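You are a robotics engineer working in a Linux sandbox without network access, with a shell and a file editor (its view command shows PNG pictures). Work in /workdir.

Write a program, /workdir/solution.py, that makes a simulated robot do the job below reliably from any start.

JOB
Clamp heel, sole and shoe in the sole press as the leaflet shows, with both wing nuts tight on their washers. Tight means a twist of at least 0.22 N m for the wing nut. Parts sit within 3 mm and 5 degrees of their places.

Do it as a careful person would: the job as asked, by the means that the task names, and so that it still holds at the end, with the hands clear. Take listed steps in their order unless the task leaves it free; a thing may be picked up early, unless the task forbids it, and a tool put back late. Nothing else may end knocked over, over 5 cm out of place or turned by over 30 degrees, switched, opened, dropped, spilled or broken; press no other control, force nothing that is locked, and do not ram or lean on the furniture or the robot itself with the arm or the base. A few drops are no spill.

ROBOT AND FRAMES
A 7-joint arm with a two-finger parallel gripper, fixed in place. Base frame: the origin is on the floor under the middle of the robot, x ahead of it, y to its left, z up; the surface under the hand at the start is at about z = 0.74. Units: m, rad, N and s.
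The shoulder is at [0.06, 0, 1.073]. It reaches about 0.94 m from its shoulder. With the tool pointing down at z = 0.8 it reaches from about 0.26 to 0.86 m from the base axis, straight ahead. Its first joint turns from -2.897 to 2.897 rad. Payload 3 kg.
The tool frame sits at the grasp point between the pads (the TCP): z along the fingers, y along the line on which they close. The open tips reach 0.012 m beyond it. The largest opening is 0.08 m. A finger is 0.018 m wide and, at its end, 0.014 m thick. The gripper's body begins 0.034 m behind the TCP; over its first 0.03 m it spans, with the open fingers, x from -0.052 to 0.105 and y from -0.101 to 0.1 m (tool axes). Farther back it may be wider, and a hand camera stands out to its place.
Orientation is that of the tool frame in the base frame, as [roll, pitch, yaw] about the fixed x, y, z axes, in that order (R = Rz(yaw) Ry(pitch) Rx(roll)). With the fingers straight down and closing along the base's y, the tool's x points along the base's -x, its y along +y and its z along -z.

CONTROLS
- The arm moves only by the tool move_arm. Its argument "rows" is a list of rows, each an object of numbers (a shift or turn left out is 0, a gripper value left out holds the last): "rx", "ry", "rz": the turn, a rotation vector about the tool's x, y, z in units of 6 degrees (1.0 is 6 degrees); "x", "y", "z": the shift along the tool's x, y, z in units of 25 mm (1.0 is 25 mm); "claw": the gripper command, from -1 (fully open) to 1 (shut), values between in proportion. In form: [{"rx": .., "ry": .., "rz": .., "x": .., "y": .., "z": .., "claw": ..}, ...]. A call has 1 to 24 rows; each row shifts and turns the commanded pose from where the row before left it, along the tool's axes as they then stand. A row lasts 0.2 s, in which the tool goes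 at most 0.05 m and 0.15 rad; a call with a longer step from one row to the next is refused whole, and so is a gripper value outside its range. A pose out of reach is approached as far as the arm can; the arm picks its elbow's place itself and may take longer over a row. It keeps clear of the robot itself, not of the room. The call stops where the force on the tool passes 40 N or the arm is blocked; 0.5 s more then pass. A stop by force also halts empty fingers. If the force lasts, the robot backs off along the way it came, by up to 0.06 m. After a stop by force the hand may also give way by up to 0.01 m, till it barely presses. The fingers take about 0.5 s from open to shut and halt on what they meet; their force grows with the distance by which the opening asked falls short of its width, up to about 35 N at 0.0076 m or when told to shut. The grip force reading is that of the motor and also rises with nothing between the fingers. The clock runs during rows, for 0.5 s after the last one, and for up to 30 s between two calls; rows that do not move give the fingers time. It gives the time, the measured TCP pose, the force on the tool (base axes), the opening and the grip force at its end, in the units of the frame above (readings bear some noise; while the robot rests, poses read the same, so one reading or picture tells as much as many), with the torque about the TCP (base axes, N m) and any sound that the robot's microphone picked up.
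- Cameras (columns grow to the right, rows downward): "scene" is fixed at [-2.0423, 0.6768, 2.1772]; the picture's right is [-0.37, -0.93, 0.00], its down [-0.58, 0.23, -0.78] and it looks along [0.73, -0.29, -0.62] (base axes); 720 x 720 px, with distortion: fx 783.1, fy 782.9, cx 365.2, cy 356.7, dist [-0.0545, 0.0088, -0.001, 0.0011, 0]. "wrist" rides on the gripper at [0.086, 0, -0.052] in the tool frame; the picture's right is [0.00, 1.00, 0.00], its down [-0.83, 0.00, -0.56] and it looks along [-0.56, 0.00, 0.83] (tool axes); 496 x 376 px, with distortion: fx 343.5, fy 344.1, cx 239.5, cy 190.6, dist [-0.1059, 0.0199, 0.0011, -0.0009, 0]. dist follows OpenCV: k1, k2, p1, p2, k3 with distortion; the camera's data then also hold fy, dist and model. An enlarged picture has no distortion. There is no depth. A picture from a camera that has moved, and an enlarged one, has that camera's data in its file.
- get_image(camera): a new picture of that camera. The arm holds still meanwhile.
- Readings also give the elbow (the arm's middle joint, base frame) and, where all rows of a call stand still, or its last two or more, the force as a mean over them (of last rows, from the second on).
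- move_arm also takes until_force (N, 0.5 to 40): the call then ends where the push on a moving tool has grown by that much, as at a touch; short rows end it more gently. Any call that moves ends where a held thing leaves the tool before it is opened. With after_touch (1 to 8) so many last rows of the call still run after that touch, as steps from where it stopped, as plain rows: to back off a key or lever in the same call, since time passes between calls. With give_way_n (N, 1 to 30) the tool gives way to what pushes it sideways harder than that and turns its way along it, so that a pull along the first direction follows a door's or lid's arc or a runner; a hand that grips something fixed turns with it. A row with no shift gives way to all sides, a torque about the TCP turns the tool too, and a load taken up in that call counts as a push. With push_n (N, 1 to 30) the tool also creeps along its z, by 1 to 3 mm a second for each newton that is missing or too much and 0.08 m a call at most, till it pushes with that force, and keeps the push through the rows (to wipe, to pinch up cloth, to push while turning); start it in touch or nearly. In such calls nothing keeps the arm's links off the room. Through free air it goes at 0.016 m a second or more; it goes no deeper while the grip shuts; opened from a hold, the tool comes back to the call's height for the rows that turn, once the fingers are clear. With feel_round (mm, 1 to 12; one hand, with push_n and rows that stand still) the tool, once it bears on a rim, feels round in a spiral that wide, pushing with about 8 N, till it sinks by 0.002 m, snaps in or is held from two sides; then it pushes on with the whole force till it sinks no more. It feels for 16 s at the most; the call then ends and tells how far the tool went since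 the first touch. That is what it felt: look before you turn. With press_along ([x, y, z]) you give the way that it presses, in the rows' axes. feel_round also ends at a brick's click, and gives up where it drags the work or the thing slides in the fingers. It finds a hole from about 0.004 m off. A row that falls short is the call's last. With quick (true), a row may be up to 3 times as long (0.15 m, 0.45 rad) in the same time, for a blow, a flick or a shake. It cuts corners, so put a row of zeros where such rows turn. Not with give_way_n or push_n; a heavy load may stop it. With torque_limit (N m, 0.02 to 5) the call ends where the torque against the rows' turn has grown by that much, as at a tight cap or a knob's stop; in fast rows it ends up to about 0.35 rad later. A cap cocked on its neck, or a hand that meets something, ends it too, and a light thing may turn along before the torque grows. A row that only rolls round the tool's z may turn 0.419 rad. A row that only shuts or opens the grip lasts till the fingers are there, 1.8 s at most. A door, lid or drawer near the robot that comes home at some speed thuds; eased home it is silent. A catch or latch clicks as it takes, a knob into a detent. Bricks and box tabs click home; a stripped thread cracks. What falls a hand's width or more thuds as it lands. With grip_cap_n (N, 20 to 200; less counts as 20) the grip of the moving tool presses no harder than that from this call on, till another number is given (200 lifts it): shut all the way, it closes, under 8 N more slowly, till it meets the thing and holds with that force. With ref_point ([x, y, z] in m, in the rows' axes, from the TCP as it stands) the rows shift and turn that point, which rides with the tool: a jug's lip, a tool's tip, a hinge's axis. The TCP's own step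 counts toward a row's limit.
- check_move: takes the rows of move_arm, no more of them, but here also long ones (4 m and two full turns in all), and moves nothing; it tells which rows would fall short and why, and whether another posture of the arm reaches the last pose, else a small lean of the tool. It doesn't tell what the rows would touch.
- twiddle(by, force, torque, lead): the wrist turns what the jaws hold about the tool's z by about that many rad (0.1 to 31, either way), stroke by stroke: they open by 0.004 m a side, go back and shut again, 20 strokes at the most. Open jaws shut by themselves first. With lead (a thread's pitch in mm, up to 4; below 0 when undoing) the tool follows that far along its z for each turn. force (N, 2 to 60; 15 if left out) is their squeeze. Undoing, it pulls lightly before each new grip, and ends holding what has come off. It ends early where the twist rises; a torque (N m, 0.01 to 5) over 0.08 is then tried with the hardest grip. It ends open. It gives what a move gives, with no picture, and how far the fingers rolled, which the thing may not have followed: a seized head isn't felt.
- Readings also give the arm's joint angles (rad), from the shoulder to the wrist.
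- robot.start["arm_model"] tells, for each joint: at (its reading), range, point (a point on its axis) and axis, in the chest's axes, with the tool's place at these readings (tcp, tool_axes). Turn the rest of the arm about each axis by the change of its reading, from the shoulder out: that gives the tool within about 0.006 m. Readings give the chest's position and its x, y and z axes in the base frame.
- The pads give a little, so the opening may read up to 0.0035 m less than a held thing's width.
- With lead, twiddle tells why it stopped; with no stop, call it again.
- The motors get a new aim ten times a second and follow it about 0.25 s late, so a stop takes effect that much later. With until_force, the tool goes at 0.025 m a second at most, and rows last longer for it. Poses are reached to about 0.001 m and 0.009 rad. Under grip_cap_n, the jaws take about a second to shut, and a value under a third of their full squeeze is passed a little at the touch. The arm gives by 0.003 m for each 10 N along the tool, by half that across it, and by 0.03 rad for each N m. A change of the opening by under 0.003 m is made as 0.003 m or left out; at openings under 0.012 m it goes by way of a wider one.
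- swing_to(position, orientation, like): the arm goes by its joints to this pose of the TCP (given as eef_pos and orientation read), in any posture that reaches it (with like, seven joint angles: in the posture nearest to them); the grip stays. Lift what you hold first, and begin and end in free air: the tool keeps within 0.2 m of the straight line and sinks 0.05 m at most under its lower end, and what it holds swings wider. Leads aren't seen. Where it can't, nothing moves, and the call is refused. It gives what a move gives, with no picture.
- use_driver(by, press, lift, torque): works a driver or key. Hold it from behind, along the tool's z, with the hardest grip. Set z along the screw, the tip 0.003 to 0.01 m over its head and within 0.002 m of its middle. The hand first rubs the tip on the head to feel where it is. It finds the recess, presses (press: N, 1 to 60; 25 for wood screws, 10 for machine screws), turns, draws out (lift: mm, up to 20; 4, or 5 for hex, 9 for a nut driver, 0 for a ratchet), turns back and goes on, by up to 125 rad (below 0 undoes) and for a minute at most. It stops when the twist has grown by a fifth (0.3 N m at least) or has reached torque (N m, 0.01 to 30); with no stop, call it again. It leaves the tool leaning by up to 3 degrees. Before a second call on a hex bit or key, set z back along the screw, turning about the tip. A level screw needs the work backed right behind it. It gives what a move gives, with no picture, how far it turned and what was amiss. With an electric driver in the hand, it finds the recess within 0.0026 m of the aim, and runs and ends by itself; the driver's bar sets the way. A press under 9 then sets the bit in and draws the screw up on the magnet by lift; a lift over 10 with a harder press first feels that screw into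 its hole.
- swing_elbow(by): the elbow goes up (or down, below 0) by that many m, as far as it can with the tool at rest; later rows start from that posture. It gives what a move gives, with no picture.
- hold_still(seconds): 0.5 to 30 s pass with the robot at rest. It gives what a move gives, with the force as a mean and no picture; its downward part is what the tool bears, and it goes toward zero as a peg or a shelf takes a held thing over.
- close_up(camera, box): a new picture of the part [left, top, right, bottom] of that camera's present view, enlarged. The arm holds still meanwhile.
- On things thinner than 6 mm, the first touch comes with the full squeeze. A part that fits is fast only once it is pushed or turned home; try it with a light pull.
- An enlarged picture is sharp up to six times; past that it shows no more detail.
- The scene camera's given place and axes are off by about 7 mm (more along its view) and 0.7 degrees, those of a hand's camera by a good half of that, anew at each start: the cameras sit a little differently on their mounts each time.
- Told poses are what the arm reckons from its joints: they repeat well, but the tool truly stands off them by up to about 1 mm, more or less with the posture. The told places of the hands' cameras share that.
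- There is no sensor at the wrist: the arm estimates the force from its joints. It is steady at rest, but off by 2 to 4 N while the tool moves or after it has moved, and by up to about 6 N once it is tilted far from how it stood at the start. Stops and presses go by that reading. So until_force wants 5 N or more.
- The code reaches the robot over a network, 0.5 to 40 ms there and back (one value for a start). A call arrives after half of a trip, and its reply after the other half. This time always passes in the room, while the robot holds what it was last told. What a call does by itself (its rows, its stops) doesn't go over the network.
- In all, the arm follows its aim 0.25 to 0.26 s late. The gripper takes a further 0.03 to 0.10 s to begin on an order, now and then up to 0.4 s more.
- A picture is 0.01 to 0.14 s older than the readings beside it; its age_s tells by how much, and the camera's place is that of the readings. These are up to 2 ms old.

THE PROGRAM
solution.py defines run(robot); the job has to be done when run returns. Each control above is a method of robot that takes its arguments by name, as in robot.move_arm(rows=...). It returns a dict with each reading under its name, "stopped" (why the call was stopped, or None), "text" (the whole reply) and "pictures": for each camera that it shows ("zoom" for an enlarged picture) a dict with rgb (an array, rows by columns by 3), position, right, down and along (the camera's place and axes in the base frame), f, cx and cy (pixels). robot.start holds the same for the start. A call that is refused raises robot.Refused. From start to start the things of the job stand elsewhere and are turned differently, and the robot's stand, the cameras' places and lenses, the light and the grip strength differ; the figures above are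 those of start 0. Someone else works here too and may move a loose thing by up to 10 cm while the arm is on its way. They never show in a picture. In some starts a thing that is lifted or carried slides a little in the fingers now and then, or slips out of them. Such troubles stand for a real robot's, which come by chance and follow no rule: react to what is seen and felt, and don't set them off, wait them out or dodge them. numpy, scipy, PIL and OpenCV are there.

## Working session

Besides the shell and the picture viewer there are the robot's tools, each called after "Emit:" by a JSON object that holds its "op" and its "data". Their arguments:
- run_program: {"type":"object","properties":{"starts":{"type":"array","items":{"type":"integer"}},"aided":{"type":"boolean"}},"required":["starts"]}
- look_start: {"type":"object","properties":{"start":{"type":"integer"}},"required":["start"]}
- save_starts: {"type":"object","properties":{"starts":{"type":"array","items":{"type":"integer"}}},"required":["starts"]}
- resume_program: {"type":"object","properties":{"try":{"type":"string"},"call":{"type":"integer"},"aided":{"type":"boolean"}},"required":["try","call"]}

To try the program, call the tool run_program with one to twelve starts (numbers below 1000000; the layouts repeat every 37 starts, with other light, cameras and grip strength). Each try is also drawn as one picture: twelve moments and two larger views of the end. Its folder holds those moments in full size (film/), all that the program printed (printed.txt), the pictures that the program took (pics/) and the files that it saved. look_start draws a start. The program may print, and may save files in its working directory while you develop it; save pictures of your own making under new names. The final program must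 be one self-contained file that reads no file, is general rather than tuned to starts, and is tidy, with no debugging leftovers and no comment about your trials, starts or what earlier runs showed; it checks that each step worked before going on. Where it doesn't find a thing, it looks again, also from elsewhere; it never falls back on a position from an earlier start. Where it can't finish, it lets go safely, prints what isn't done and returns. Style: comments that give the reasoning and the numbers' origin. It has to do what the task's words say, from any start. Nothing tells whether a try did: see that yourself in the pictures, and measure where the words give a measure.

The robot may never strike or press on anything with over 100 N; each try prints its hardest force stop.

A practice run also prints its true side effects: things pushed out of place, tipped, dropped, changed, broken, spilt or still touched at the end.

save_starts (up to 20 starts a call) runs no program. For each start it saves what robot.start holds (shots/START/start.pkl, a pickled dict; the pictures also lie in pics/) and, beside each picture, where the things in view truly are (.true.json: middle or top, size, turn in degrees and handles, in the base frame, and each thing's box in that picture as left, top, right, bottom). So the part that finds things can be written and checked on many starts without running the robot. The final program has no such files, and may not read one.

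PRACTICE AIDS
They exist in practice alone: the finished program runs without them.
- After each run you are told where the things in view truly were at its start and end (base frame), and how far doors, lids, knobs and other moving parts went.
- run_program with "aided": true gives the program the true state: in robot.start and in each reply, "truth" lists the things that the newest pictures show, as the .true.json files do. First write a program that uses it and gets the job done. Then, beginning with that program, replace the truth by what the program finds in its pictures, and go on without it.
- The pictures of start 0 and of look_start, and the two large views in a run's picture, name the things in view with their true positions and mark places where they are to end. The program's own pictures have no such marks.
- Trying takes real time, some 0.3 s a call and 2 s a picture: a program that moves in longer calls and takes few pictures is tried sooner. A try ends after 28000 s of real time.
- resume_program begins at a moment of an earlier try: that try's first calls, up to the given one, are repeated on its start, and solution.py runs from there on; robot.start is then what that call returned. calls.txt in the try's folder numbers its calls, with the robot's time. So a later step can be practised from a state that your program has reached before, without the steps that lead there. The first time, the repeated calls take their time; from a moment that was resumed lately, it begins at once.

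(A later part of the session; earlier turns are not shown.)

```bash
cd /workdir && cat src/e_plan.py harness.py
```

```text
from c_sight import *
from d_arm import *
# ---------------------------------------------------------------- the parts and how they can be held

# A grip is a pair of contacts, width apart along the y of its frame. The tool may pitch about that
# line, and the contacts lie ahead mm beyond the TCP. Up to a pitch of exact, it will do for fitting
# the part into the press; other grips only serve to set a part down for a better one.
Grip = namedtuple("Grip", "frame width ahead pitch exact cost", defaults=(-1, 0))
Grasp = namedtuple("Grasp", "cost pose width exact by_tips opening")
# A plan takes a part with a grasp and lets it go at a pose, from which it settles at rest (None: its place).
Plan = namedtuple("Plan", "cost grasp pose rest")
NO_PLAN = Plan(np.inf, None, None, None)
HOVER = 55.0   # a grasp begins this far back along the fingers, where the camera sees the part well


class Part(Thing):
    """A loose thing with its place in the press and the ways in which it can lie about.

    It comes down from drop_in mm over its place, which clears pins or studs. Let go at a tilt of up
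    to flop degrees, it rocks upright. For a part that spins, any turn about the vertical will do."""

    def __init__(self, name, shape, goal, drop_in, grips, rests=(), flop=0, spins=False):
        super().__init__(shape)
        self.name, self.goal, self.drop_in, self.grips = name, goal, drop_in, grips
        self.rests, self.flop, self.spins = [np.eye(4), *rests], flop, spins
        self.fitted = False

    def is_in_place(self):
        """The limits leave room for the error of seeing within the 3 mm and 5 degrees allowed."""
        off = self.middle - carry(self.goal, self.shape.middle)
        if self.spins:   # what is round a stud and low enough can't be wrong
            return norm(off[:2]) < 3 and -9 < off[2] < (1.4 if self.shape is NUT else 3) and tilt_of(self.pose) < 7
        return norm(off[:2]) < 1.7 and abs(off[2]) < 2.5 and gap_between(self.pose, self.goal)[1] < 2.8


def parts_in_order():
    """The leaflet's order. Each place is on top of the part before."""
    across = turn(z=90)
    parts = [
        Part("heel", HEEL, shift(-87, 0, PLATE_TOP), 42,
             [Grip(shift(5, 0.6, 11), 57.5, 4, 40, 20), Grip(shift(0, 0, 11) @ across, 64, 4, 40, cost=3)]),
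        Part("sole", SOLE, shift(0, 0, 30), 28, [Grip(shift(-15, 4.5, 3), 53, 5, 30, 20)]),
        # The shoe narrows upward and holds only low down, with the palm just over the last.
        Part("shoe", SHOE, shift(0, 0, 36), 22, [Grip(shift(-35, 3, 29), 46, 8.5, 20, 20)]),
        Part("bar", BAR, shift(0, 0, BAR_TOP - 18), 37,
             [Grip(shift(x, 0, 9), 32, 3, 20, 20, abs(x - 5) / 5) for x in (5, -25, 35)]
             + [Grip(shift(x, 0, 9) @ turn(x=90), 18, 2, 180, cost=abs(x - 5) / 5) for x in (5, -24, 42)],
             [turn(y=-12), turn(x=90), turn(x=-90)], flop=48)]
    ends = (("toe", STUD_X), ("heel", -STUD_X))
    parts += [Part(f"washer at the {end}", WASHER, shift(x, 0, BAR_TOP), 19,
                   [Grip(shift(z=1.7) @ turn(z=a), 26, 7.5, 30, 10) for a in range(0, 180, 20)],
                   [turn(x=25)], spins=True) for end, x in ends]
    parts += [Part(f"wing nut at the {end}", NUT, shift(x, 0, NUT_START), 9,
                   [Grip(shift(z=7), 17, 8, 40, 0), Grip(shift(z=14.5) @ across, 41.5, 5, 180, cost=4)]
                   + [Grip(shift(x, 0, 17.5), 3.4, 7, 40, cost=2) for x in (-15, 15)],
                   [turn(x=35), turn(y=35), turn(y=19) @ turn(x=90), turn(y=-19) @ turn(x=90), turn(x=118)],
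                   flop=21, spins=True) for end, x in ends]
    return parts


class Planner:
    """Finds grasps and ways for the hand among obstacles."""

    def __init__(self, arm, obstacles):
        self.arm, self.obstacles = arm, placed(obstacles)

    def finger_room(self, tool, *openings):
        return clearance(placed(Thing(fingers(round(opening)), tool) for opening in openings), self.obstacles, 6.0)

    def room(self, tool, opening, load=None, least=60.0):
        """The room round hand, fingers and a load (given in the tool frame)."""
        things = [Thing(HAND, tool), Thing(fingers(round(opening)), tool)]
        return clearance(placed(things + ([Thing(load.shape, tool @ load.pose)] if load else [])), self.obstacles, least)

    def strain(self, tool, opening):
        """What it costs to have the hand at a pose and to draw it out again; infinite if it can't be."""
        lean = norm(lean_of(tool))
        if lean > 85 or carry(tool, HAND.corners)[:, 2].min() < BENCH_TOP + 3:
            return np.inf
        room = clearance(placed([Thing(HAND, tool)]), self.obstacles, 12.0)
        hover = tool @ shift(z=-HOVER)
        way_out = [tool @ shift(z=-HOVER / 3), tool @ shift(z=-HOVER * 2 / 3)] + [shift(z=z) @ hover for z in (0, 30, 60, 90)]
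        if room < 1.8 or any(self.room(T, opening, least=2.0) < 1.5 for T in way_out):
            return np.inf
        angles = self.arm.posture(tool)
        if angles is None or not self.arm.reaches(hover, shift(z=50) @ tool, shift(z=90) @ hover):
            return np.inf
        wrist = carry(inv(self.arm.frame), self.arm.chain(angles)[1][5])
        if clearance(placed([Thing(WRIST, shift(*wrist))]), self.obstacles, 6.0) < 5:
            return np.inf
        return 0.1 * lean + 20 / room + 0.05 * max(0, abs(self.arm.twist(tool) - 45) - 115)

    def grasps(self, part):
        """All grasps that the part allows as it lies, cheapest first."""
        found, itself = [], placed([part])
        for grip, side, pitch, aside in ((grip, side, pitch, aside) for grip in part.grips for side in (0, 180)
                                         for pitch in range(-grip.pitch, grip.pitch + 1, 10)
                                         for aside in ((0,) if abs(pitch) <= grip.exact else (0, -4, 4))):
            line = part.pose @ grip.frame @ turn(z=side) @ turn(y=pitch) @ DOWN
            exact, tool = abs(pitch) <= grip.exact, line
            slope = np.degrees(np.arcsin(np.clip(line[2, 1], -1, 1)))
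            if line[2, 2] > -0.6 or abs(slope) > 28:
                continue
            if not exact or abs(slope) > 16:   # level jaws let both fingertips reach the ground
                exact, tool = False, line @ turn(*(-slope * unit(np.cross([0, 1, 0], line[2, :3]))))
            for back in np.arange(grip.ahead, 11.6, 0.75):
                T = tool @ shift(aside, 0, -back)
                contacts = carry(inv(T) @ line, [(0, -grip.width / 2, 0), (0, grip.width / 2, 0)])
                on_pad = min(12 - contacts[:, 2].max(), 9 - abs(contacts[:, 0]).max())
                if on_pad < 0.5:
                    break
                need = -0.8 if on_pad < 1.3 else 0.1   # at the very tips, touch decides
                for spare in (18, 10):
                    opening = min(80, grip.width + spare)
                    room = self.finger_room(T, opening, grip.width)
                    if room > need:
                        break
                if room > need and clearance(placed([Thing(HAND, T)]), itself + self.obstacles, 2.0) > 1.8:
                    cost = grip.cost + self.strain(T, opening) + 8 / on_pad + 3 / (1 + abs(room)) + 0.1 * abs(pitch) * exact + 20 / spare
                    if cost < np.inf:
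                        found.append(Grasp(cost, inv(part.pose) @ T, grip.width, exact, on_pad < 3 and room < 1.5, opening))
                    break
        return sorted(found, key=lambda grasp: grasp.cost)

    def release_cost(self, grasp, pose):
        """What it costs to let go at a pose. Fingertips that stand out below the part may land first."""
        tool = pose @ grasp.pose
        if carry(tool, HAND.corners)[:, 2].min() > 2:
            for short in (0, 2, 4.5):
                room = self.finger_room(shift(z=short) @ tool, grasp.width, grasp.width + 9)
                if room > 0:
                    return short + 2 / (1 + room) + self.strain(tool, grasp.width + 9)
        return np.inf

    def goal_for(self, part, grasp):
        """The cheapest way to fit the part with a grasp, as (cost, pose)."""
        if not grasp.exact:
            return np.inf, None
        goals = [part.goal]
        if part.spins:   # a nut goes on with the wrist wound back, ready for the first turn
            twists = (180, 160) if part.shape is NUT else range(-30, 91, 30)
            goals = [part.goal @ turn(z=twist - self.arm.twist(part.goal @ grasp.pose)) for twist in twists]
        return min(((self.release_cost(grasp, goal), goal) for goal in goals), key=lambda entry: entry[0])

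    def direct(self, part, grasps):
        """The best way to take the part straight to its place."""
        best = NO_PLAN
        for grasp in grasps:
            if grasp.cost + 2.5 < best.cost:
                cost, goal = self.goal_for(part, grasp)
                if grasp.cost + cost < best.cost:
                    best = Plan(grasp.cost + cost, grasp, goal, None)
        return best

    def spots(self, part, attitude, count):
        """Free poses on the board for a part in that attitude, each with a cost. The best are near the
        part and at an easy reach."""
        attitude = shift(z=-carry(attitude, part.shape.corners)[:, 2].min()) @ attitude
        places = [(x, y, 0) for x in range(-370, 371, 37) for y in range(-150, 61, 30)]
        costs = [norm(part.middle - place) / 200 + abs(norm((place - self.arm.shoulder)[:2]) - 480) / 60 for place in places]
        spots, others = [], [body for body in self.obstacles if body[3][2] > 0.5]
        for cost, place in sorted(zip(costs, places)):
            if len(spots) < count and all(norm(spot[:3, 3] - place) > 70 for _, spot in spots):
                for yaw in range(0, 360, 30):
                    there = Thing(part.shape, shift(*place) @ turn(z=yaw) @ attitude)
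                    on_board = (abs(carry(there.pose, part.shape.corners)[:, :2] - [0, -60]) < [410, 150]).all()
                    if on_board and clearance(placed([there]), others, 31.0) > 30:
                        spots.append((cost, there.pose))
        return spots

    def set_down(self, part, grasps, spots, flop, next_cost):
        """The cheapest way to one of the spots, counting what the next step from there costs."""
        options, base = [], part.shape.solids[0].corners
        for grasp in grasps[:60]:
            away = unit(grasp.pose[:3, 2] * [1, 1, 0])
            edge = away * (base @ away).max()
            for tilt in np.linspace(0, flop, 7) if flop and grasp.pose[2, 2] > -0.85 else (0,):
                tipped = shift(*edge) @ turn(*(tilt * np.cross([0, 0, 1], away))) @ shift(*-edge)
                for cost, spot in spots:
                    cost += grasp.cost + 12 * (tilt / max(flop, 1)) ** 2
                    tool = spot @ tipped @ grasp.pose
                    if tilt_of(tool @ DOWN) < 85 and carry(tool, HAND.corners)[:, 2].min() > 2:
                        options.append((cost + 0.1 * tilt_of(tool @ DOWN), cost, grasp, spot @ tipped, spot))
        best, after = NO_PLAN, {}
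        for bound, cost, grasp, pose, spot in sorted(options, key=lambda entry: entry[0])[:4000]:
            if bound + 2 + after.get(id(spot), min(after.values(), default=0)) < best.cost - 1 or best is NO_PLAN:
                cost += self.release_cost(grasp, pose) if after.get(id(spot), 0) < np.inf else np.inf
                if cost < np.inf and id(spot) not in after:
                    there = copy(part)
                    there.pose = spot
                    after[id(spot)] = next_cost(there, self.grasps(there)).cost
                if cost + after.get(id(spot), 0) < best.cost:
                    best = Plan(cost + after[id(spot)], grasp, pose, spot)
        return best

    def detour(self, part, grasps):
        """Sets the part upright where a direct move can follow. The hand may have to lean far for that,
        which it can only do high up: the bar has its stands, a nut the top of the fitted bar."""
        if part.shape is BAR:
            spots = [(0, shift(0, STAND_Y, STAND_TOP) @ turn(z=yaw)) for yaw in (0, 180)]
        else:
            spots = self.spots(part, np.eye(4), 60)
        if part.shape is NUT and tilt_of(part.pose) > 60:
            spots += [(6, shift(x, 0, BAR_TOP) @ turn(z=yaw)) for x in (0, 90) for yaw in range(0, 360, 15)]
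        return self.set_down(part, grasps, spots, part.flop, self.direct)

    def plan(self, part):
        """The next move for a part: to its place, else to stand it up for a better grasp, else, as it
        lies, out into the open."""
        grasps = self.grasps(part)
        plan = self.direct(part, grasps)
        if plan.cost > 20:
            plan = min(plan, self.detour(part, grasps), key=lambda plan: plan.cost + 8 * (plan.rest is not None))
        if plan is NO_PLAN:
            spots = self.spots(part, shift(*-part.pose[:3, 3]) @ part.pose, 20)
            plan = self.set_down(part, grasps, spots, 0, self.detour)
        return plan

    def route(self, start, goal, opening, load):
        """Poses that lead up from start, over all things on the way and down to goal. A load stays as
        low as it can, and goes round the front of the press if that is lower."""
        margin, routes = 18 if load else 28, []
        detours = [[]]
        if load:
            corners = [self.arm.brought_to(T, (T[0, 3], -115, min(start[2, 3], goal[2, 3]))) for T in (start, goal)]
            detours += [corners[1:], corners] * self.arm.reaches(*corners)
        for detour in detours:
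            path = [start]
            for T in detour + [goal]:
                path += self.arm.between(path[-1], T, 30)
            heights = []
            for T in path:
                z = max(T[2, 3], 330)
                while z > T[2, 3]:
                    spare = self.room(shift(z=z - T[2, 3]) @ T, opening, load, 150.0) - margin
                    if spare < 4:
                        break
                    z = max(T[2, 3], z - spare)
                heights.append(z)
            lifted = np.where(np.array(heights) > [T[2, 3] + 0.1 for T in path], heights, -np.inf)
            heights = np.max([heights, np.r_[lifted[1:], -np.inf], np.r_[-np.inf, lifted[:-1]]], axis=0)
            heights = np.minimum(np.maximum.accumulate(heights), np.maximum.accumulate(heights[::-1])[::-1])
            routes.append(((heights + 20).sum(), [shift(z=z - T[2, 3]) @ T for z, T in zip(heights, path)]))
        return min(routes, key=lambda entry: entry[0])[1] + [goal]
import sys; sys.path.insert(0,"/workdir/src")
import pickle,time,traceback,os
import f_job
from f_job import *
np.set_printoptions(precision=1,suppress=True,linewidth=200)
TN={'heel':'heel block','sole':'leather sole','shoe':'small patent shoe','bar':'press bar','washer':'press washer','wing':'wing nut'}
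def six(T): return None if T is None else '(%.1f %.1f %.1f y%.1f t%.1f)'%(*T[:3,3],np.degrees(np.arctan2(T[1,0],T[0,0])),tilt_of(T))
class Spy:
    def __init__(s,r,n=0): s.r=r;s.start=r.start;s.Refused=r.Refused;s.n=n;s.truth=[];s.time=0
    def __getattr__(s,k):
        def f(**a):
            s.n+=1
            try: d=getattr(s.r,k)(**a)
            except s.r.Refused as e: print('   REFUSED',k,str(e)[:150]);raise
            if k=='close_up': s.truth=d.get('truth',[])
            else:
                s.time=d.get('time',s.time)
                if d.get('stopped') and 'as was asked' not in d['stopped']: print('   #%d STOP'%s.n,d['stopped'][:110])
                if norm(d.get('contact_force',0))>15: print('   #%d FORCE'%s.n,d['contact_force'])
            return d
        return f
class Dev(Job):
    def __init__(s,robot,n=0): super().__init__(Spy(robot,n));s.L=[];s.tag='';s.states={}
    def say(s,*a): print('#%d %.0fs v%d'%(s.robot.n,s.robot.time,len(s.L)),*a)
    def state(s): A=s.arm;return '%s h%.1f F%s M%.2f o%.1f q3 %.1f'%(A.pose[:3,3],heading_of(A.pose),np.array(A.reply['contact_force']),A.torque,A.opening,A.reply['joint angles'][2])
    def err(s,part,pose=None):
        pose=part.pose if pose is None else pose
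        T=[(carry(inv(s.arm.frame),np.multiply(t['centre'],1000)),wrap(t['yaw']-yaw_of(s.arm.frame)),t['tilt']) for t in s.robot.truth if t['name']==TN[part.name.split()[0]]]
        if not T: return ''
        if pose is None: return 'truly %s'%[(p.round().tolist(),round(y),t) for p,y,t in T]
        c=carry(pose,part.shape.middle);p,y,t=min(T,key=lambda q:norm(q[0]-c));return 'truth-%s y%.0f t%d'%(p-c,y,t)
    def snap(s,*a):
        v=super().snap(*a);s.L.append(dict(tag=s.tag,n=s.robot.n,pic=dict(rgb=v.rgb,f=v.f,cx=v.centre[0]+.5,cy=v.centre[1]+.5),told=s.arm.told,opening=v.opening,truth=s.robot.truth,W=s.arm.frame,poses=[t.pose for t in s.fixtures+s.parts],load=s.load and s.load.pose));return v
    def keep(s): s.states[s.robot.n]=dict(W=s.arm.frame,aim=s.arm.aim,mount=s.mount,gain=s.gain,fix=[t.pose for t in s.fixtures],parts=[(p.pose,p.fitted) for p in s.parts])
    def restore(s,run,n):
        D=pickle.load(open('/workdir/runs/%s/rec.pkl'%run,'rb'));d=D['states'][n];s.arm.frame=d['W'];s.arm.aim=d['aim'];s.mount=d['mount'];s.gain=d['gain']
        s.fixtures=[Thing(a,b) for a,b in zip((PRESS,BOARD,LEAFLET),d['fix'])]
        for p,(T,f) in zip(s.parts,d['parts']): p.pose=T;p.fitted=f
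    def calibrate(s,p): s.tag='cal';r=super().calibrate(p);s.say('cal',r,six(s.arm.frame),(inv(CAMERA)@s.mount)[:3,3]);return r
    def find_leaflet(s): s.tag='leaflet';super().find_leaflet();s.say('leaflet',six(s.fixtures[-1].pose),[(carry(inv(s.arm.frame),np.multiply(t['centre'],1000)),round(wrap(t['yaw']-yaw_of(s.arm.frame)))) for t in s.robot.truth if 'leaf' in t['name']])
    def survey(s,*a): s.tag='survey';super().survey(*a);s.say('survey',[None if p.pose is None else p.middle[:2].round().astype(int).tolist() for p in s.parts])
    def inspect(s,p,*a): s.tag='inspect '+p.name;r=super().inspect(p,*a);s.say('inspect',p.name,r,'%.2f'%LAST[0],six(p.pose),s.err(p));return r
    def refit_press(s,*a,**k): W=s.arm.frame;super().refit_press(*a,**k);s.say('  refit',six(inv(W)@s.arm.frame))
    def locate(s,p): s.keep();s.say('LOCATE',p.name);return super().locate(p)
    def pick(s,p,g):
        s.tag='pick '+p.name;T=p.pose@g.pose;s.say('pick w%.0f c%.0f tw%.0f ln%.0f'%(g.width,g.cost,s.arm.twist(T),norm(lean_of(T))),'tips'*int(g.by_tips));B=p.pose;super().pick(p,g);s.say('  picked',(p.pose-B)[:3,3],s.state())
    def see_load(s,p,v): B=s.load.pose;super().see_load(p,v);s.say('  load',carry(s.load.pose,p.shape.middle)-carry(B,p.shape.middle),rotvec(s.load.pose@inv(B)),s.err(p,v[-1].tool@s.load.pose))
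    def put(s,p,g,T,fitting):
        s.tag='put '+p.name;s.say('put',six(T),'ln%.0f'%norm(lean_of(T@g.pose)))
        try: super().put(p,g,T,fitting)
        finally: s.say('  down',s.load and six(s.arm.pose@s.load.pose),s.state())
    def start_thread(s,n): super().start_thread(n);s.say('  started',six(s.arm.pose@s.load.pose),s.state())
    def reach_nut(s,n): s.tag='reach';B=n.pose;super().reach_nut(n);s.say('  reach',six(n.pose),'dyaw %.0f'%(wrap(2*(yaw_of(n.pose)-yaw_of(B)))/2),s.err(n))
    def leave_nut(s): s.say('  leave',s.state());super().leave_nut()
    def screw(s,n,*a,**k): s.keep();r=super().screw(n,*a,**k);s.say('screw',n.name[-4:],np.array(a),r);return r
    def gap_under(s,n,w): s.tag='gap';z=n.pose[2,3];r=super().gap_under(n,w);s.say('gap %.2f z %.2f expected %.2f'%(r,n.pose[2,3],z),s.err(n));return r
    def tighten(s,n):
        s.keep();M=[];o=s.arm.roll
        def roll(*a,**k): r=o(*a,**k);M.append(s.arm.torque);return r
        s.arm.roll=roll
        try: r=super().tighten(n)
        finally: del s.arm.roll
        s.say('tighten',n.name[-4:],r,M);return r
    def clamp(s): s.keep();s.say('CLAMP');super().clamp()
    def save(s): pickle.dump(dict(L=s.L,states=s.states,start=dict(s.robot.start),mount=s.mount,gain=s.gain),open('rec.pkl','wb'))
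LAST=[0];_r=f_job.recognise
def rec(*a,**k): r=_r(*a,**k);LAST[0]=r[0];return r
f_job.recognise=rec
def go(robot,body=None,resume=None):
    if resume:
        D=pickle.load(open('/workdir/runs/%s/rec.pkl'%resume[0],'rb'));now=robot.start;spy=Spy(robot);spy.start=D['start'];robot=type('R',(),dict(start=D['start'],Refused=robot.Refused,__getattr__=lambda s,k,r=robot:getattr(r,k)))()
    J=Dev(robot,resume[1] if resume else 0)
    if resume: J.arm.take(now if 'eef_pos' in now else J.robot.hold_still(seconds=0.5));J.restore(*resume)
    try: (body or Dev.work)(J);J.say('DONE')
    except (Stuck,Mishap) as e: J.say('NOT DONE',e)
    except Exception: print(traceback.format_exc()[-900:])
    finally: J.save()
    J.withdraw()
def quiet(robot,*a,**k):
    import contextlib
    with open('log.txt','w',buffering=1) as f,contextlib.redirect_stdout(f): go(robot,*a,**k)
    L=open('log.txt').read().splitlines();print('\n'.join([l for l in L if l.startswith('Trying')][:4]+L[-1:]))
```

```bash
cd /workdir && cat src/f_job.py
```

```text
from e_plan import *
# ---------------------------------------------------------------- the job

WORK_AREA = (-510, -250, BENCH_TOP), (575, 230, 170)
SURE = 0.62   # in close pictures true poses agree to 0.7 or more, look-alikes to under 0.6
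TIGHT, FIRM = 0.22, 0.5   # N m: asked for, and aimed at with readings that are off by up to 0.15
OVER_WINGS = 54           # the opening that passes a nut's wings, 42 mm across


class Mishap(Exception):
    """A step went wrong and may be tried again."""


class Stuck(Exception):
    """The job can't go on."""


class Eyes:
    """Keeps the picture of the scene, and moves the hand about in it."""

    def __init__(self, robot):
        self.robot, self.arm = robot, Arm(robot)
        self.lens = robot.start["pictures"]["wrist"]
        self.mount, self.gain = CAMERA, None
        self.fixtures, self.parts = [], parts_in_order()
        self.load = None   # what the hand holds, with its pose in the tool frame

    def things(self, but=None):
        return [thing for thing in self.fixtures + self.parts if thing is not but and thing.pose is not None]

    def planner(self, but=None):
        return Planner(self.arm, self.things(but) + [Thing(KEEP_OUT, np.eye(4)), Thing(COLUMN, shift(*self.arm.shoulder))])

    def travel(self, goal, but=None):
        arm = self.arm
        path = self.planner(but).route(arm.target, goal, arm.opening, self.load)
        if not arm.move(*path, pace=31 if self.load else 45, settle=2):
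            raise Mishap("the hand was stopped on its way")

    def snap(self, point=None, field=None):
        """A picture: whole, or enlarged to field mm across at a point."""
        size = np.array(self.lens["rgb"].shape[1::-1])
        middle = half = size / 2
        if point is not None:
            seen = carry(inv(self.arm.pose @ self.mount), point)
            flat, (k1, k2) = seen[:2] / seen[2], self.lens["dist"][:2]
            middle = flat * (1 + k1 * (flat @ flat) + k2 * (flat @ flat) ** 2) * self.lens["f"] + [self.lens["cx"], self.lens["cy"]]
            half = half * min(1, field / seen[2] * self.lens["f"] / size[0])
            middle = np.clip(middle, half, size - half)
        picture = self.robot.close_up(camera="wrist", box=np.r_[middle - half, middle + half].tolist())["pictures"]["zoom"]
        gain = colour_gain([picture["rgb"]]) if self.gain is None else self.gain
        return View(picture, self.arm.pose, self.mount, self.arm.opening, gain)

    def viewpoint(self, point, distance, heading, slant):
        """The tool's pose when the camera looks at a point, toward heading and slant off the vertical."""
        return shift(*point) @ turn(z=heading) @ turn(y=-slant) @ DOWN @ turn(z=90) @ shift(z=-distance) @ inv(self.mount)

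    def look(self, point, distance, field, sides):
        """Pictures of a point from several sides, each (heading from the point's bearing, slant), or
        from as near them as the arm gets."""
        views, planner = [], self.planner()
        changes = sorted(((h, s, d) for h in range(-60, 61, 20) for s in range(-30, 31, 10) for d in (0, 60)),
                         key=lambda change: abs(change[0]) + 1.5 * abs(change[1]) + change[2] / 2)
        for heading, slant in sides:
            for h, s, d in changes:
                T = self.viewpoint(point, distance + d, self.arm.bearing(point) + heading + h, slant + s)
                if T[2, 3] > 110 and planner.room(T, self.arm.opening) > 30 and self.arm.reaches(T):
                    self.travel(T)
                    views.append(self.snap(point, field))
                    if planner.room(T, self.arm.opening) > 55:
                        self.arm.raise_elbow()
                    break
        return views

    def move_frame(self, T, views):
        self.arm.frame = self.arm.frame @ T
        for view in views:
            view.tool, view.camera = inv(T) @ view.tool, inv(T) @ view.camera

    def find_press(self):
        """Sweeps the camera over the bench, high above everything on it, until the press shows."""
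        arm = self.arm
        arm.frame = shift(z=749)   # a 9 mm board on the bench
        arm.move(shift(z=max(0, 310 - arm.target[2, 3])) @ arm.target)
        ahead = arm.bearing(arm.pose[:3, 3])
        for reach, swing in ((reach, swing) for reach in (580, 450) for swing in (0, 30, -30, 60, -60, 90, -90)):
            point = carry(shift(*arm.shoulder[:2]) @ turn(z=ahead + swing), (reach, 0, 0))
            T = self.viewpoint(point, 560, ahead + swing, 12)
            if arm.reaches(T) and arm.move(T, settle=2):
                arm.raise_elbow()
                view = self.snap()
                view.expect([], slack=8)
                score, pose = recognise(PRESS, [np.eye(4)], [view], (-400, -900, 5), (1000, 900, 25), floor=0)
                if score > 0.45 and self.calibrate(pose):
                    return
        raise Stuck("the press was not found")

    def calibrate(self, pose):
        """Fits the press and the camera's place on the hand to pictures from all round."""
        arm, views, before = self.arm, [], self.arm.frame
        self.move_frame(upright(pose), [])
        for x, field, heading, slant in ((0, 400, -70, 20), (-110, 260, 0, 5), (110, 260, 0, 40), (0, 400, 70, 20), (0, 400, 170, -25)):
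            for change in (0, 10, 20, -10, -20, 30):
                T = self.viewpoint((x, 0, 12), 330 if x == 0 else 300, arm.bearing((0, 0)) + heading, slant + change)
                if T[2, 3] > 180 and arm.reaches(T):
                    arm.move(T, settle=2)
                    views.append(self.snap((x, 0, 12), field))
                    break
        gain = colour_gain([view.rgb for view in views])
        for view in views:
            view.balance(gain)
            view.expect([], slack=8)
        pose = np.eye(4)
        for reach in (16, 2):
            pose = fit(PRESS, pose, views, (20, 20, 10, 0, 0, 5), reach, mount_spread=(6, 6, 6, 1, 1, 1))
        if len(views) < 4 or agreement(PRESS, pose, views) < SURE:
            arm.frame = before
            arm.move(shift(z=max(0, 310 - arm.target[2, 3])) @ arm.target)
            return False
        self.mount, self.gain = inv(views[0].tool) @ views[0].camera, gain
        self.move_frame(pose, [])
        self.fixtures = [Thing(PRESS, np.eye(4)), Thing(BOARD, np.eye(4))]
        return True

    def find_leaflet(self):
        """Until it is found, the leaflet is taken to stand right behind the board."""
        leaflet = Thing(LEAFLET, shift(0, 200, BENCH_TOP))
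        self.fixtures.append(leaflet)
        views = []
        for side in ((0, 30), (25, 25), (-25, 25)):
            views += self.look((0, 190, 40), 520, 1000, [side])
            for view in views:
                view.expect(self.things(but=leaflet))
            poses = [fit(LEAFLET, shift(x, 250, BENCH_TOP), views, STANDING, 70) for x in (-100, 0, 100)]
            score, pose = best_of(LEAFLET, poses, views)
            if score > 0.55:
                leaflet.pose = pose
                return

    def survey(self, wanted, attempt=0):
        """Seeks parts in wide pictures of the whole work area; each attempt looks from another side."""
        side = ((0, 10), (30, 25), (-30, 25), (150, 5))[attempt % 4]
        points = [(x, -20, 0) for x in (-300, 0, 260, 400)][::1 if self.arm.pose[0, 3] < 0 else -1]
        views = [view for point in points
                 for view in self.look(point, 470, 1000, [(side[0] + 90 - self.arm.bearing(point), side[1])])]
        for part in wanted:
            part.pose = None
        for part in sorted(wanted, key=lambda part: (part.shape is not SHOE, -part.shape.size)):
            for view in views:
                view.expect(self.things())
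            score, pose = recognise(part.shape, part.rests, views, *WORK_AREA)
            part.pose = pose if score > 0.4 else None

    def refit_press(self, views, but=None):
        """The board lies loose and may have been pushed a little; this also takes out the arm's local error."""
        for view in views:
            held = [Thing(self.load.shape, view.tool @ self.load.pose)] if self.load else []
            view.expect(self.things(but)[1:] + held)
        self.move_frame(fit(PRESS, np.eye(4), views, (1.5, 1.5, 0.15, 0, 0, 0.1), 2), views)

    def inspect(self, part, attempt=0):
        """Looks closely at where the part is thought to be. True if it is there; else its pose becomes
        the best new guess, or None."""
        middle, size = part.middle, part.shape.size
        sides = [(-50 + 20 * (attempt % 3), 32), (10, 8), (65 + 20 * (attempt % 3), 32)]
        views = self.look(middle, 250 + 0.42 * size, 1.25 * size + 60, sides[::1 if self.arm.twist(self.arm.pose) < 10 else -1])
        if norm(middle - part.goal[:3, 3]) < 50:
            self.refit_press(views)
        for view in views:
            view.expect(self.things(but=part))
        half = size / 2 + 35
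        low, high = np.maximum(middle - half, WORK_AREA[0]), np.minimum(middle + half, WORK_AREA[1])
        score, pose = recognise(part.shape, part.rests, views, low, high, hints=[part.pose])
        part.pose = pose if score > 0.35 else None
        if score < SURE or norm(part.middle - middle) > 25 + size / 10:
            return False
        # What seems to lie nearly flat does lie flat; the fit is better for knowing that.
        if tilt_of(pose) < 4:
            flat = shift(*part.middle) @ turn(z=yaw_of(pose)) @ shift(*-part.shape.middle)
            flat = fit(part.shape, flat, views, STANDING, 2)
            if agreement(part.shape, flat, views) > score - 0.04:
                part.pose = flat
        # Nor does a part sink into the board or hover just over it.
        height = clearance(placed([part]), placed([Thing(BOARD, np.eye(4))]))
        if abs(height) < 1.5 and abs(clearance(placed([Thing(part.shape, shift(z=-height) @ part.pose)]),
                                               placed([Thing(BOARD, np.eye(4))]))) < 0.05:
            part.pose = shift(z=-height / 2) @ part.pose
        return True

    def locate(self, part):
        for attempt in range(6):
            if part.pose is None:
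                self.survey([other for other in self.parts if not other.fitted], attempt // 2)
            if part.pose is not None and self.inspect(part, attempt):
                return
        raise Stuck(f"the {part.name} was not found")


class Hands(Eyes):
    """Brings parts to their places."""

    def holds(self, width):
        """Whether the fingers are on something that wide; the pads give by up to 3.5 mm."""
        return -5 < self.arm.opening - width < 3

    def lower(self, goal, pace, force=6):
        """Goes toward goal until it touches something, and tells how far short it is."""
        self.arm.move(goal, pace=pace, settle=1, until_force=force)
        return (self.arm.pose - goal)[2, 3]

    def pick(self, part, grasp):
        arm = self.arm
        arm.jaws(80)
        self.travel(part.pose @ grasp.pose @ shift(z=-HOVER))
        # Someone may have moved the part meanwhile. From here its place is also seen best.
        view = self.snap()
        view.expect(self.things(but=part))
        pose = fit(part.shape, part.pose, [view], (1.5, 1.5, 0.2, 0, 0, 0.5), 3)
        if agreement(part.shape, pose, [view]) < 0.5:
            raise Mishap(f"the {part.name} is no longer where it was")
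        part.pose, tool = pose, pose @ grasp.pose
        arm.jaws(grasp.opening)
        if self.lower(tool @ shift(z=-4), 5, force=8) > 3:
            raise Mishap(f"the fingers met something at the {part.name}")
        arm.trim(tool @ shift(z=-4))
        # A part that barely stands off the ground is taken with the fingertips just clear of it.
        if self.lower(shift(z=-2 * grasp.by_tips) @ tool, 0.8) > 2 * grasp.by_tips + 2.5:
            raise Mishap(f"the fingers met something at the {part.name}")
        if arm.reply["stopped"]:
            arm.move(shift(z=0.4) @ arm.target)
        arm.jaws(*np.arange(grasp.opening - 4, grasp.width - 5, -4), 0)
        if not self.holds(grasp.width):
            raise Mishap(f"the fingers missed the {part.name}")
        self.source = part.pose
        self.load = Thing(part.shape, shift(z=(inv(arm.pose) @ tool)[2, 3]) @ inv(grasp.pose))
        lifted = shift(z=12) @ arm.target
        if not arm.move(lifted, pace=4, until_force=15) or not arm.move(lifted @ shift(z=-25), pace=12):
            raise Mishap(f"the {part.name} did not come up")

    def see_load(self, part, views):
        """Measures how the part sits in the fingers. It can slide along the pads and pivot between them."""
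        if part.shape is SHOE:   # the hand hides the last, by which the shoe is known
            return
        for view in views:
            view.expect([])
        riding = [copy(view) for view in views]
        for view in riding:
            view.camera = self.mount
        shape, held = part.shape, self.load.pose
        steady = fit(shape, held, riding, (1, 0.3, 0.3, 0.05, 0.1, 0.3), 2, about=np.eye(4))
        slid = [fit(shape, shift(z=z) @ held, riding, (6, 1, 6, 1, 10, 3), reach, about=np.eye(4))
                for z, reach in ((0, 2), (2, 2), (0, 6), (4, 10))]
        score, pose = best_of(shape, slid, riding)
        self.load.pose = pose if score > max(0.5, agreement(shape, steady, riding) + 0.05) else steady

    def put(self, part, grasp, pose, fitting):
        """Carries the held part to a pose and lowers it until it rests. The fingers stay shut."""
        arm = self.arm
        over = shift(z=part.drop_in if fitting else 12 - part.shape.corners[:, 2].min() / 3) @ pose
        views = []
        if fitting and part.spins:   # with the camera right over the stud, its place is seen best
            ahead = carry(turn(z=heading_of(pose @ grasp.pose)), (60, 0, 25))
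            self.travel(shift(*ahead) @ over @ inv(self.load.pose), but=part)
            views.append(self.snap())
        self.travel(shift(z=8) @ over @ inv(self.load.pose), but=part)
        if not self.holds(grasp.width):
            raise Mishap(f"the {part.name} slipped out")
        views.append(self.snap())
        self.see_load(part, views[-1:])
        if fitting:
            self.refit_press(views, but=part)
        tool = pose @ inv(self.load.pose)
        if gap_between(tool, pose @ grasp.pose)[1] > 3 and \
                self.planner(but=part).release_cost(grasp._replace(pose=inv(self.load.pose)), pose) == np.inf:
            raise Mishap(f"the {part.name} turned in the fingers")
        self.lower(over @ inv(self.load.pose), 4)
        arm.trim(over @ inv(self.load.pose))
        # On top of a pin or stud, a part stands this much too high, or more.
        too_high = 1.2 if fitting and part.shape is NUT else 6
        short = self.lower(shift(z=-2.5) @ tool, 1.5 if part.spins else 2.5) - 2.5
        for width in (3, 6) * fitting:
            if short > too_high:
                arm.feel(width)
                short = (arm.pose - tool)[2, 3]
        if short > too_high or not self.holds(grasp.width):
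            raise Mishap(f"the {part.name} did not go down")

    def let_go(self, wide=False):
        """Opens slowly, so that a tilted part rolls down along the finger, and draws the hand out."""
        arm = self.arm
        arm.jaws(*np.minimum(np.arange(max(arm.opening - 4, 14), 84 if wide else max(arm.opening, 14) + 12, 3.5), 80))
        self.load = None
        arm.move(arm.target @ shift(z=-HOVER), pace=12)

    def recover(self, part, grasp):
        """After a mishap: a part that is still held goes back to where it came from."""
        arm = self.arm
        if self.load and self.holds(grasp.width):
            self.travel(shift(z=20) @ self.source @ inv(self.load.pose), but=part)
            self.lower(shift(z=-1) @ self.source @ inv(self.load.pose), 2)
        elif self.load:
            part.pose = None
        self.let_go()

    def bring(self, part, only_upright=False):
        """Looks, moves the part one step nearer its place, and looks again, until it is there."""
        for _ in range(10):
            grasp = None
            try:
                self.locate(part)
                if part.is_in_place() or (only_upright and tilt_of(part.pose) < 30):
                    return
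                _, grasp, pose, rest = self.planner(but=part).plan(part)
                if not grasp:
                    raise Mishap(f"the {part.name} can't be taken as it lies")
                self.pick(part, grasp)
                self.put(part, grasp, pose, fitting=rest is None)
                part.pose = pose if rest is None else rest
                if rest is None and part.shape is NUT:
                    self.start_thread(part)
                self.let_go(wide=tilt_of(inv(pose) @ part.pose) > 3)
            except (Mishap, self.robot.Refused) as mishap:
                print(f"Trying again: {mishap}.")
                if grasp:
                    self.recover(part, grasp)
        raise Stuck(f"the {part.name} could not be fitted")


class Job(Hands):
    """Works the wing nuts, and keeps the order of the steps."""

    def start_thread(self, nut):
        """Two thirds of a turn about the held nut's own axis, pressing lightly, let the thread take."""
        arm = self.arm
        axis = (arm.target @ self.load.pose)[:3, 3]
        arm.follow([shift(*axis) @ turn(z=-angle) @ shift(*-axis) @ arm.target for angle in range(8, 241, 8)],
                   push_n=5, torque_limit=0.3)
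        arm.aim = arm.told.copy()
        nut.pose = shift(z=-0.7) @ nut.goal @ turn(z=yaw_of(arm.pose @ self.load.pose))

    def reach_nut(self, nut):
        """Sets the open fingers beside the hub, with the wrist wound back for a stroke."""
        arm = self.arm

        def beside():
            T = tool_at(*nut.pose[:2, 3], NUT_SEAT + 15.5, yaw_of(nut.pose))   # fingertips just over the washer
            return T if 5 < arm.twist(T) <= 185 else T @ turn(z=180)

        arm.jaws(OVER_WINGS)
        self.travel(shift(z=HOVER) @ beside())
        arm.raise_elbow()
        views = [self.snap(nut.middle, 90)]
        views[0].expect(self.things(but=nut))
        poses = [fit(NUT, nut.pose @ turn(z=a), views, (1, 1, 0.2, 0, 0, 15), 4) for a in range(0, 180, 20)]
        score, pose = best_of(NUT, poses, views)
        if score < 0.5:
            raise Mishap(f"the {nut.name} is not on its stud")
        nut.pose = pose
        arm.move(shift(z=30) @ beside())
        if self.lower(beside(), 5, force=8) > 3:
            raise Mishap(f"the fingers met something at the {nut.name}")
        arm.trim(beside())

    def leave_nut(self):
        self.arm.jaws(OVER_WINGS)
        self.arm.move(shift(z=HOVER) @ self.arm.target, pace=20)

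    def screw(self, nut, angle, pace, pressed=0):
        """Turns a nut on in strokes of half a turn, the first ones pressed. True if it came to bear."""
        arm = self.arm
        self.reach_nut(nut)
        place, free = arm.pose[:3, 3], True
        while angle > 0 and free:
            arm.jaws(0)
            stroke, before = min(angle, 180), arm.twist(arm.pose)
            free = arm.roll(stroke, pace, torque_limit=0.2, **({"push_n": 4} if pressed > 0 else {}))
            gone = before - arm.twist(arm.pose)
            nut.pose = nut.pose @ turn(z=-gone) @ shift(z=-PITCH * gone / 360)
            angle, pressed = angle - stroke, pressed - 1
            if angle > 0 and free:
                arm.jaws(OVER_WINGS)
                arm.roll(-180, 23)
                if norm(arm.pose[:3, 3] - place) > 0.9:
                    arm.trim(tool_at(*place, heading_of(arm.pose)))
        self.leave_nut()
        return not free

    def gap_under(self, nut, washer):
        """The gap between a nut and its washer, from low pictures that show both."""
        views = self.look(washer.middle + [0, 0, 8], 260, 75, [(-70, 52), (50, 52), (150, 45)])
        spread = (1, 1, 4, 0, 0, 15)
        for view in views:
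            view.expect(self.things(but=nut))
        poses = [fit(NUT, shift(z=z - nut.pose[2, 3]) @ nut.pose, views, spread, 4) for z in (NUT_START, NUT_SEAT + 2)]
        score, pose = best_of(NUT, poses, views)
        if score < SURE:
            raise Mishap(f"the {nut.name} is not on its stud")
        nut.pose = pose
        for view in views:
            view.expect(self.things(but=washer))
        return nut.pose[2, 3] - fit(WASHER, washer.goal, views, (1, 1, 2, 0, 0, 0), 2)[2, 3] - (NUT_SEAT - BAR_TOP)

    def tighten(self, nut):
        """Turns on in small steps until the twist is well over the one asked for. The pads slip on the
        hub at about 0.3 N m; from there the wings bear on the fingers' sides."""
        arm = self.arm
        self.reach_nut(nut)
        arm.jaws(0)
        twist = 0
        for _ in range(40):
            arm.roll(1.5 if twist > 0.25 else 3, 1.5)
            twist = arm.torque
            if twist > FIRM:
                break
        arm.jaws(OVER_WINGS)
        twist -= max(arm.torque, 0)   # what is read with open fingers is the reading's own error
        self.leave_nut()
        return twist > 1.5 * TIGHT

    def clamp(self):
        """The bar rocks on the shoe, so both nuts come down to their washers before either bears."""
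        washers, nuts = self.parts[4:6], self.parts[6:]
        for nut, washer in zip(nuts, washers):
            gap = nut.pose[2, 3] - NUT_SEAT
            for _ in range(4):
                if gap > 2.2:
                    self.screw(nut, 180 * int((gap - 1) / PITCH * 2), 15, pressed=2 * (gap > 6))
                gap = self.gap_under(nut, washer)
                if gap <= 2.2:
                    break
            else:
                raise Mishap(f"the {nut.name} does not run down")
            if gap > 0.3:
                self.screw(nut, (gap - 0.2) / PITCH * 360, 10)
        for _ in range(8):
            if all([self.screw(nut, 90, 3.8) for nut in nuts]):
                break
        # Drawing up one nut can ease the other, so it takes a second round in which both are firm.
        firm = 0
        for nut in nuts * 5:
            firm = firm + 1 if self.tighten(nut) else 0
            if firm == 4:
                return
        raise Mishap("the wing nuts did not come tight")

    def work(self):
        self.arm.jaws(80)
        self.find_press()
        self.find_leaflet()
        self.survey(self.parts)
        # A bar that lies on its side is set on its stands while there is still room round the press.
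        bar = self.parts[3]
        if bar.pose is None or tilt_of(bar.pose) > 30:
            self.bring(bar, only_upright=True)
        for part in self.parts:
            self.bring(part)
            part.fitted = True
        self.clamp()

    def withdraw(self):
        self.arm.move(shift(z=max(0, 280 - self.arm.target[2, 3])) @ self.arm.target, pace=25)


def run(robot):
    job = Job(robot)
    try:
        job.work()
    except (Stuck, Mishap, robot.Refused) as trouble:
        print(f"Not done: {trouble}.")
    job.withdraw()
```

```bash
cd /workdir && cat solution.py && cat mont.py && cat dv.py | head -60 && cat tab.py | head -30
```

```text
import sys; sys.path.insert(0,"/workdir")
from harness import *
def run(robot): quiet(robot)
import sys,cv2,numpy as np
def mont(ims,cols,scale=1.0,out='/workdir/m.png',labels=None):
    ims=[cv2.imread(i) if isinstance(i,str) else i for i in ims]
    h=max(i.shape[0] for i in ims);w=max(i.shape[1] for i in ims)
    rows=(len(ims)+cols-1)//cols
    M=np.zeros((rows*h,cols*w,3),np.uint8)
    for k,i in enumerate(ims):
        if i.ndim==2: i=cv2.cvtColor(i,cv2.COLOR_GRAY2BGR)
        M[k//cols*h:k//cols*h+i.shape[0],k%cols*w:k%cols*w+i.shape[1]]=i
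        if labels: cv2.putText(M,str(labels[k]),(k%cols*w+4,k//cols*h+int(16/min(scale,1))),0,0.5/min(scale,1),(0,255,255),1 if scale>0.7 else 2)
    cv2.imwrite(out,cv2.resize(M,None,fx=scale,fy=scale,interpolation=cv2.INTER_AREA if scale<1 else cv2.INTER_CUBIC))
if __name__=='__main__':
    f=sys.argv[3:]
    mont(f,int(sys.argv[1]),float(sys.argv[2]),labels=[x.split('/')[-1][:-4] for x in f])
import sys,pickle,glob,time
sys.path.insert(0,'/workdir/src')
from c_sight import *
from d_arm import CAMERA
from mont import mont
np.set_printoptions(precision=2,suppress=True,linewidth=170)
def surveys(only=None):
    for f in sorted(glob.glob('runs/00[89]*/rec.pkl'),key=lambda f:int(f.split('start')[1].split('/')[0])):
        s=int(f.split('start')[1].split('/')[0])
        if only and s not in only: continue
        D=pickle.load(open(f,'rb'));D['s']=s
        r=inv(D['W'])[:3,3]; r2=np.round((r[:2]-[-10,-542])/50)*50+[-10,-542]
        D['W']=D['W']@shift(*(r[:2]-r2),-0.3)
        yield D
def truth(D,name):
    return [(carry(inv(D['W']),np.multiply(t['centre'],1000)),wrap(t['yaw']-yaw_of(D['W'])),t['tilt']) for t in D['things'] if t['name'].endswith(name)]
PAL=dict(wood=(110,110,110),tan=(0,140,255),brass=(255,0,255),yellow=(0,255,255),brown=(30,50,110),red=(0,0,255),green=(0,170,0),grey=(255,200,160))
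def classes(v): return np.ascontiguousarray(sum(v.share[k][...,None]*np.array(c) for k,c in PAL.items()).astype(np.uint8)[::-1,::-1])
def draw(v,items,sc=1):
    im=cv2.resize(np.clip(v.image[:,:,::-1],0,255).astype(np.uint8),None,fx=sc,fy=sc)
    for sh,T in items:
        P,o,f,w=v.match(sh,T,2,False)
        for u,k in zip(v.project(P)[0],(abs(f)<0.7)&(w>0)): cv2.circle(im,tuple(np.round(((u+0.5)*sc-0.5)*16).astype(int)),8,(0,255,0) if k else (255,0,255),-1,cv2.LINE_AA,4)
    return np.ascontiguousarray(im[::-1,::-1])
def six(T): return np.r_[T[:3,3],rotvec(T)]
def mk(D,tag,W,mount,gain): return [View(l['pic'],inv(W)@l['told'],mount,l.get('opening',80),gain) for l in D['L'] if l['tag']==tag]
import json,pickle,numpy as np
def load(s):
    t=json.load(open(f'shots/{s}/pics/000_scene.true.json'))['things']
    t2=json.load(open(f'shots/{s}/pics/000_wrist.true.json'))['things']
    for x in t2:
        if not any(y['centre']==x['centre'] for y in t): t.append(x)
    so=[x for x in t if x['name']=='leather sole'][0]
    yaw=so['yaw']-90
    a=np.radians(yaw);R=np.array([[np.cos(a),np.sin(a)],[-np.sin(a),np.cos(a)]])
    c=np.array(so['centre'][:2])+R.T@[0.3655,0]
    return t,c,yaw,R
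if __name__=='__main__':
  for s in range(37):
    t,c,yaw,R=load(s)
    r=R@-c
    o=f'{s:2d} y{yaw:.0f} R({r[0]*1000:.0f},{r[1]*1000:.0f})'
    for nm,sh in (('heel block','H'),('small patent shoe','S'),('press bar','B'),('wing nut','N')):
      for x in t:
        if x['name']!=nm: continue
        p=R@(np.array(x['centre'][:2])-c)*1000
        y=(x['yaw']-yaw+180)%360-180
        if sh=='S' and abs(p[0]+250)<2 and abs(p[1])<2: continue
        if sh=='B' and abs(p[0])<2.5 and abs(p[1]+110)<2.5: o+=' B:home';continue
        if sh=='H' and abs(p[0]-260)<2.5 and abs(p[1]-70)<2.5: o+=' H:home';continue
        o+=f" {sh}({p[0]:.0f},{p[1]:.0f},z{x['centre'][2]*1000-700:.0f},y{y:.0f}"+(f",t{x['tilt']}" if x['tilt'] else '')+')'
    print(o)
```

Emit:
{"op": "run_program", "data": {"starts": [2,28,4,17], "aided": true}}

```text
start 2: the program ran to its end; ended at 1178 s after 720 calls; force stops 0; side effects: none; picture: runs/017_start2/film.png
truly, at the start (base frame, m): heel block middle [0.651, 0.2, 0.765], turned 45.0 degrees; leather sole middle [0.16, 0.592, 0.76], turned 45.0 degrees; small patent shoe middle [0.242, 0.511, 0.784], turned 45.0 degrees; press bar middle [0.341, 0.256, 0.789], turned -45.0 degrees; press washer middle [0.712, 0.139, 0.758], turned -45.0 degrees; press washer middle [0.67, 0.097, 0.758], turned -45.0 degrees; wing nut middle [0.573, 0.132, 0.76], turned 138.0 degrees; wing nut middle [0.721, 0.233, 0.76], turned 1.0 degrees; press board middle [0.419, 0.334, 0.772], turned -45.0 degrees; sole press middle [0.461, 0.376, 0.821], turned -45.0 degrees
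truly, at the end (base frame, m): heel block middle [0.401, 0.438, 0.771], turned -45.0 degrees; leather sole middle [0.462, 0.377, 0.782], turned -45.0 degrees; small patent shoe middle [0.461, 0.376, 0.82], turned -46.0 degrees; press bar middle [0.46, 0.376, 0.848], turned -45.0 degrees; press washer middle [0.355, 0.482, 0.882], turned -51.0 degrees; press washer middle [0.567, 0.27, 0.883], turned -93.0 degrees; wing nut middle [0.567, 0.27, 0.895], turned -51.0 degrees; wing nut middle [0.355, 0.482, 0.895], turned -166.0 degrees; sole press middle [0.461, 0.376, 0.821], turned -45.0 degrees; press board middle [0.419, 0.334, 0.772], turned -45.0 degrees; sole press leaflet middle [0.66, 0.549, 0.873], turned -55.0 degrees
Trying again: the wing nut at the toe did not come up.
#719 1177s v125 NOT DONE the hand was stopped on its way

start 28: the program ran to its end; ended at 161 s after 86 calls; force stops 0; side effects: none; picture: runs/017_start28/film.png
truly, at the start (base frame, m): heel block middle [0.757, 0.235, 0.765], turned 45.0 degrees; leather sole middle [0.266, 0.628, 0.76], turned 45.0 degrees; small patent shoe middle [0.348, 0.546, 0.784], turned 45.0 degrees; press bar middle [0.447, 0.291, 0.789], turned -45.0 degrees; press washer middle [0.818, 0.175, 0.758], turned -45.0 degrees; press washer middle [0.776, 0.132, 0.758], turned -45.0 degrees; wing nut middle [0.665, 0.153, 0.76], turned -104.0 degrees; wing nut middle [0.728, 0.037, 0.76], turned -163.0 degrees; press board middle [0.525, 0.369, 0.772], turned -45.0 degrees; sole press middle [0.567, 0.412, 0.821], turned -45.0 degrees
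truly, at the end (base frame, m): heel block middle [0.757, 0.235, 0.765], turned 45.0 degrees; leather sole middle [0.266, 0.628, 0.76], turned 45.0 degrees; small patent shoe middle [0.348, 0.546, 0.784], turned 45.0 degrees; press bar middle [0.447, 0.291, 0.789], turned -45.0 degrees; press washer middle [0.818, 0.175, 0.758], turned -45.0 degrees; press washer middle [0.776, 0.132, 0.758], turned -45.0 degrees; wing nut middle [0.665, 0.153, 0.76], turned -104.0 degrees; wing nut middle [0.728, 0.037, 0.76], turned -163.0 degrees; sole press middle [0.567, 0.412, 0.821], turned -45.0 degrees; press board middle [0.525, 0.369, 0.772], turned -45.0 degrees; sole press leaflet middle [0.803, 0.57, 0.873], turned -32.0 degrees
Trying again: the heel can't be taken as it lies.
Trying again: the heel can't be taken as it lies.
Trying again: the heel can't be taken as it lies.
Trying again: the heel can't be taken as it lies.
#85 157s v41 NOT DONE the heel could not be fitted

start 4: the program ran to its end; ended at 200 s after 102 calls; force stops 0; side effects: none; picture: runs/017_start4/film.png
truly, at the start (base frame, m): heel block middle [0.722, 0.206, 0.761], turned -58.0 degrees; leather sole middle [0.195, 0.557, 0.76], turned 45.0 degrees; small patent shoe middle [0.277, 0.476, 0.784], turned 45.0 degrees; press bar middle [0.376, 0.19, 0.765], turned 10.0 degrees; press washer middle [0.747, 0.104, 0.758], turned -45.0 degrees; press washer middle [0.705, 0.062, 0.758], turned -45.0 degrees; wing nut middle [0.802, 0.036, 0.753], turned 84.0 degrees; wing nut middle [0.586, -0.043, 0.76], turned 59.0 degrees
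truly, at the end (base frame, m): heel block middle [0.722, 0.206, 0.761], turned -58.0 degrees; leather sole middle [0.195, 0.557, 0.76], turned 45.0 degrees; small patent shoe middle [0.277, 0.476, 0.784], turned 45.0 degrees; press bar middle [0.376, 0.19, 0.765], turned 10.0 degrees; wing nut middle [0.802, 0.036, 0.753], turned 84.0 degrees; wing nut middle [0.586, -0.043, 0.76], turned 59.0 degrees; press board middle [0.454, 0.299, 0.772], turned -45.0 degrees; sole press middle [0.496, 0.341, 0.821], turned -45.0 degrees
Trying again: the bar can't be taken as it lies.
Trying again: the bar can't be taken as it lies.
Trying again: the bar can't be taken as it lies.
Trying again: the bar can't be taken as it lies.
#101 196s v47 NOT DONE the bar could not be fitted

start 17: the program ran to its end; ended at 1130 s after 673 calls; force stops 0; side effects: none; picture: runs/017_start17/film.png
truly, at the start (base frame, m): heel block middle [0.679, 0.268, 0.764], turned 103.0 degrees; leather sole middle [0.196, 0.628, 0.76], turned 45.0 degrees; small patent shoe middle [0.248, 0.489, 0.784], turned -131.0 degrees; press bar middle [0.376, 0.291, 0.789], turned -45.0 degrees; press washer middle [0.747, 0.175, 0.758], turned -45.0 degrees; press washer middle [0.705, 0.132, 0.758], turned -45.0 degrees; wing nut middle [0.598, 0.184, 0.76], turned -133.0 degrees; wing nut middle [0.65, -0.018, 0.76], turned -85.0 degrees
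truly, at the end (base frame, m): heel block middle [0.435, 0.474, 0.771], turned -46.0 degrees; leather sole middle [0.497, 0.412, 0.782], turned -46.0 degrees; small patent shoe middle [0.498, 0.411, 0.82], turned -46.0 degrees; press bar middle [0.498, 0.412, 0.848], turned -45.0 degrees; press washer middle [0.391, 0.518, 0.883], turned -57.0 degrees; press washer middle [0.603, 0.305, 0.883], turned -122.0 degrees; wing nut middle [0.391, 0.518, 0.895], turned 34.0 degrees; wing nut middle [0.603, 0.305, 0.895], turned -55.0 degrees; sole press middle [0.497, 0.412, 0.821], turned -45.0 degrees; press board middle [0.454, 0.369, 0.772], turned -45.0 degrees; sole press leaflet middle [0.648, 0.628, 0.873], turned -54.0 degrees
Trying again: the shoe can't be taken as it lies.
Trying again: the shoe can't be taken as it lies.
Trying again: the shoe did not come up.
#672 1129s v124 NOT DONE the hand was stopped on its way
```

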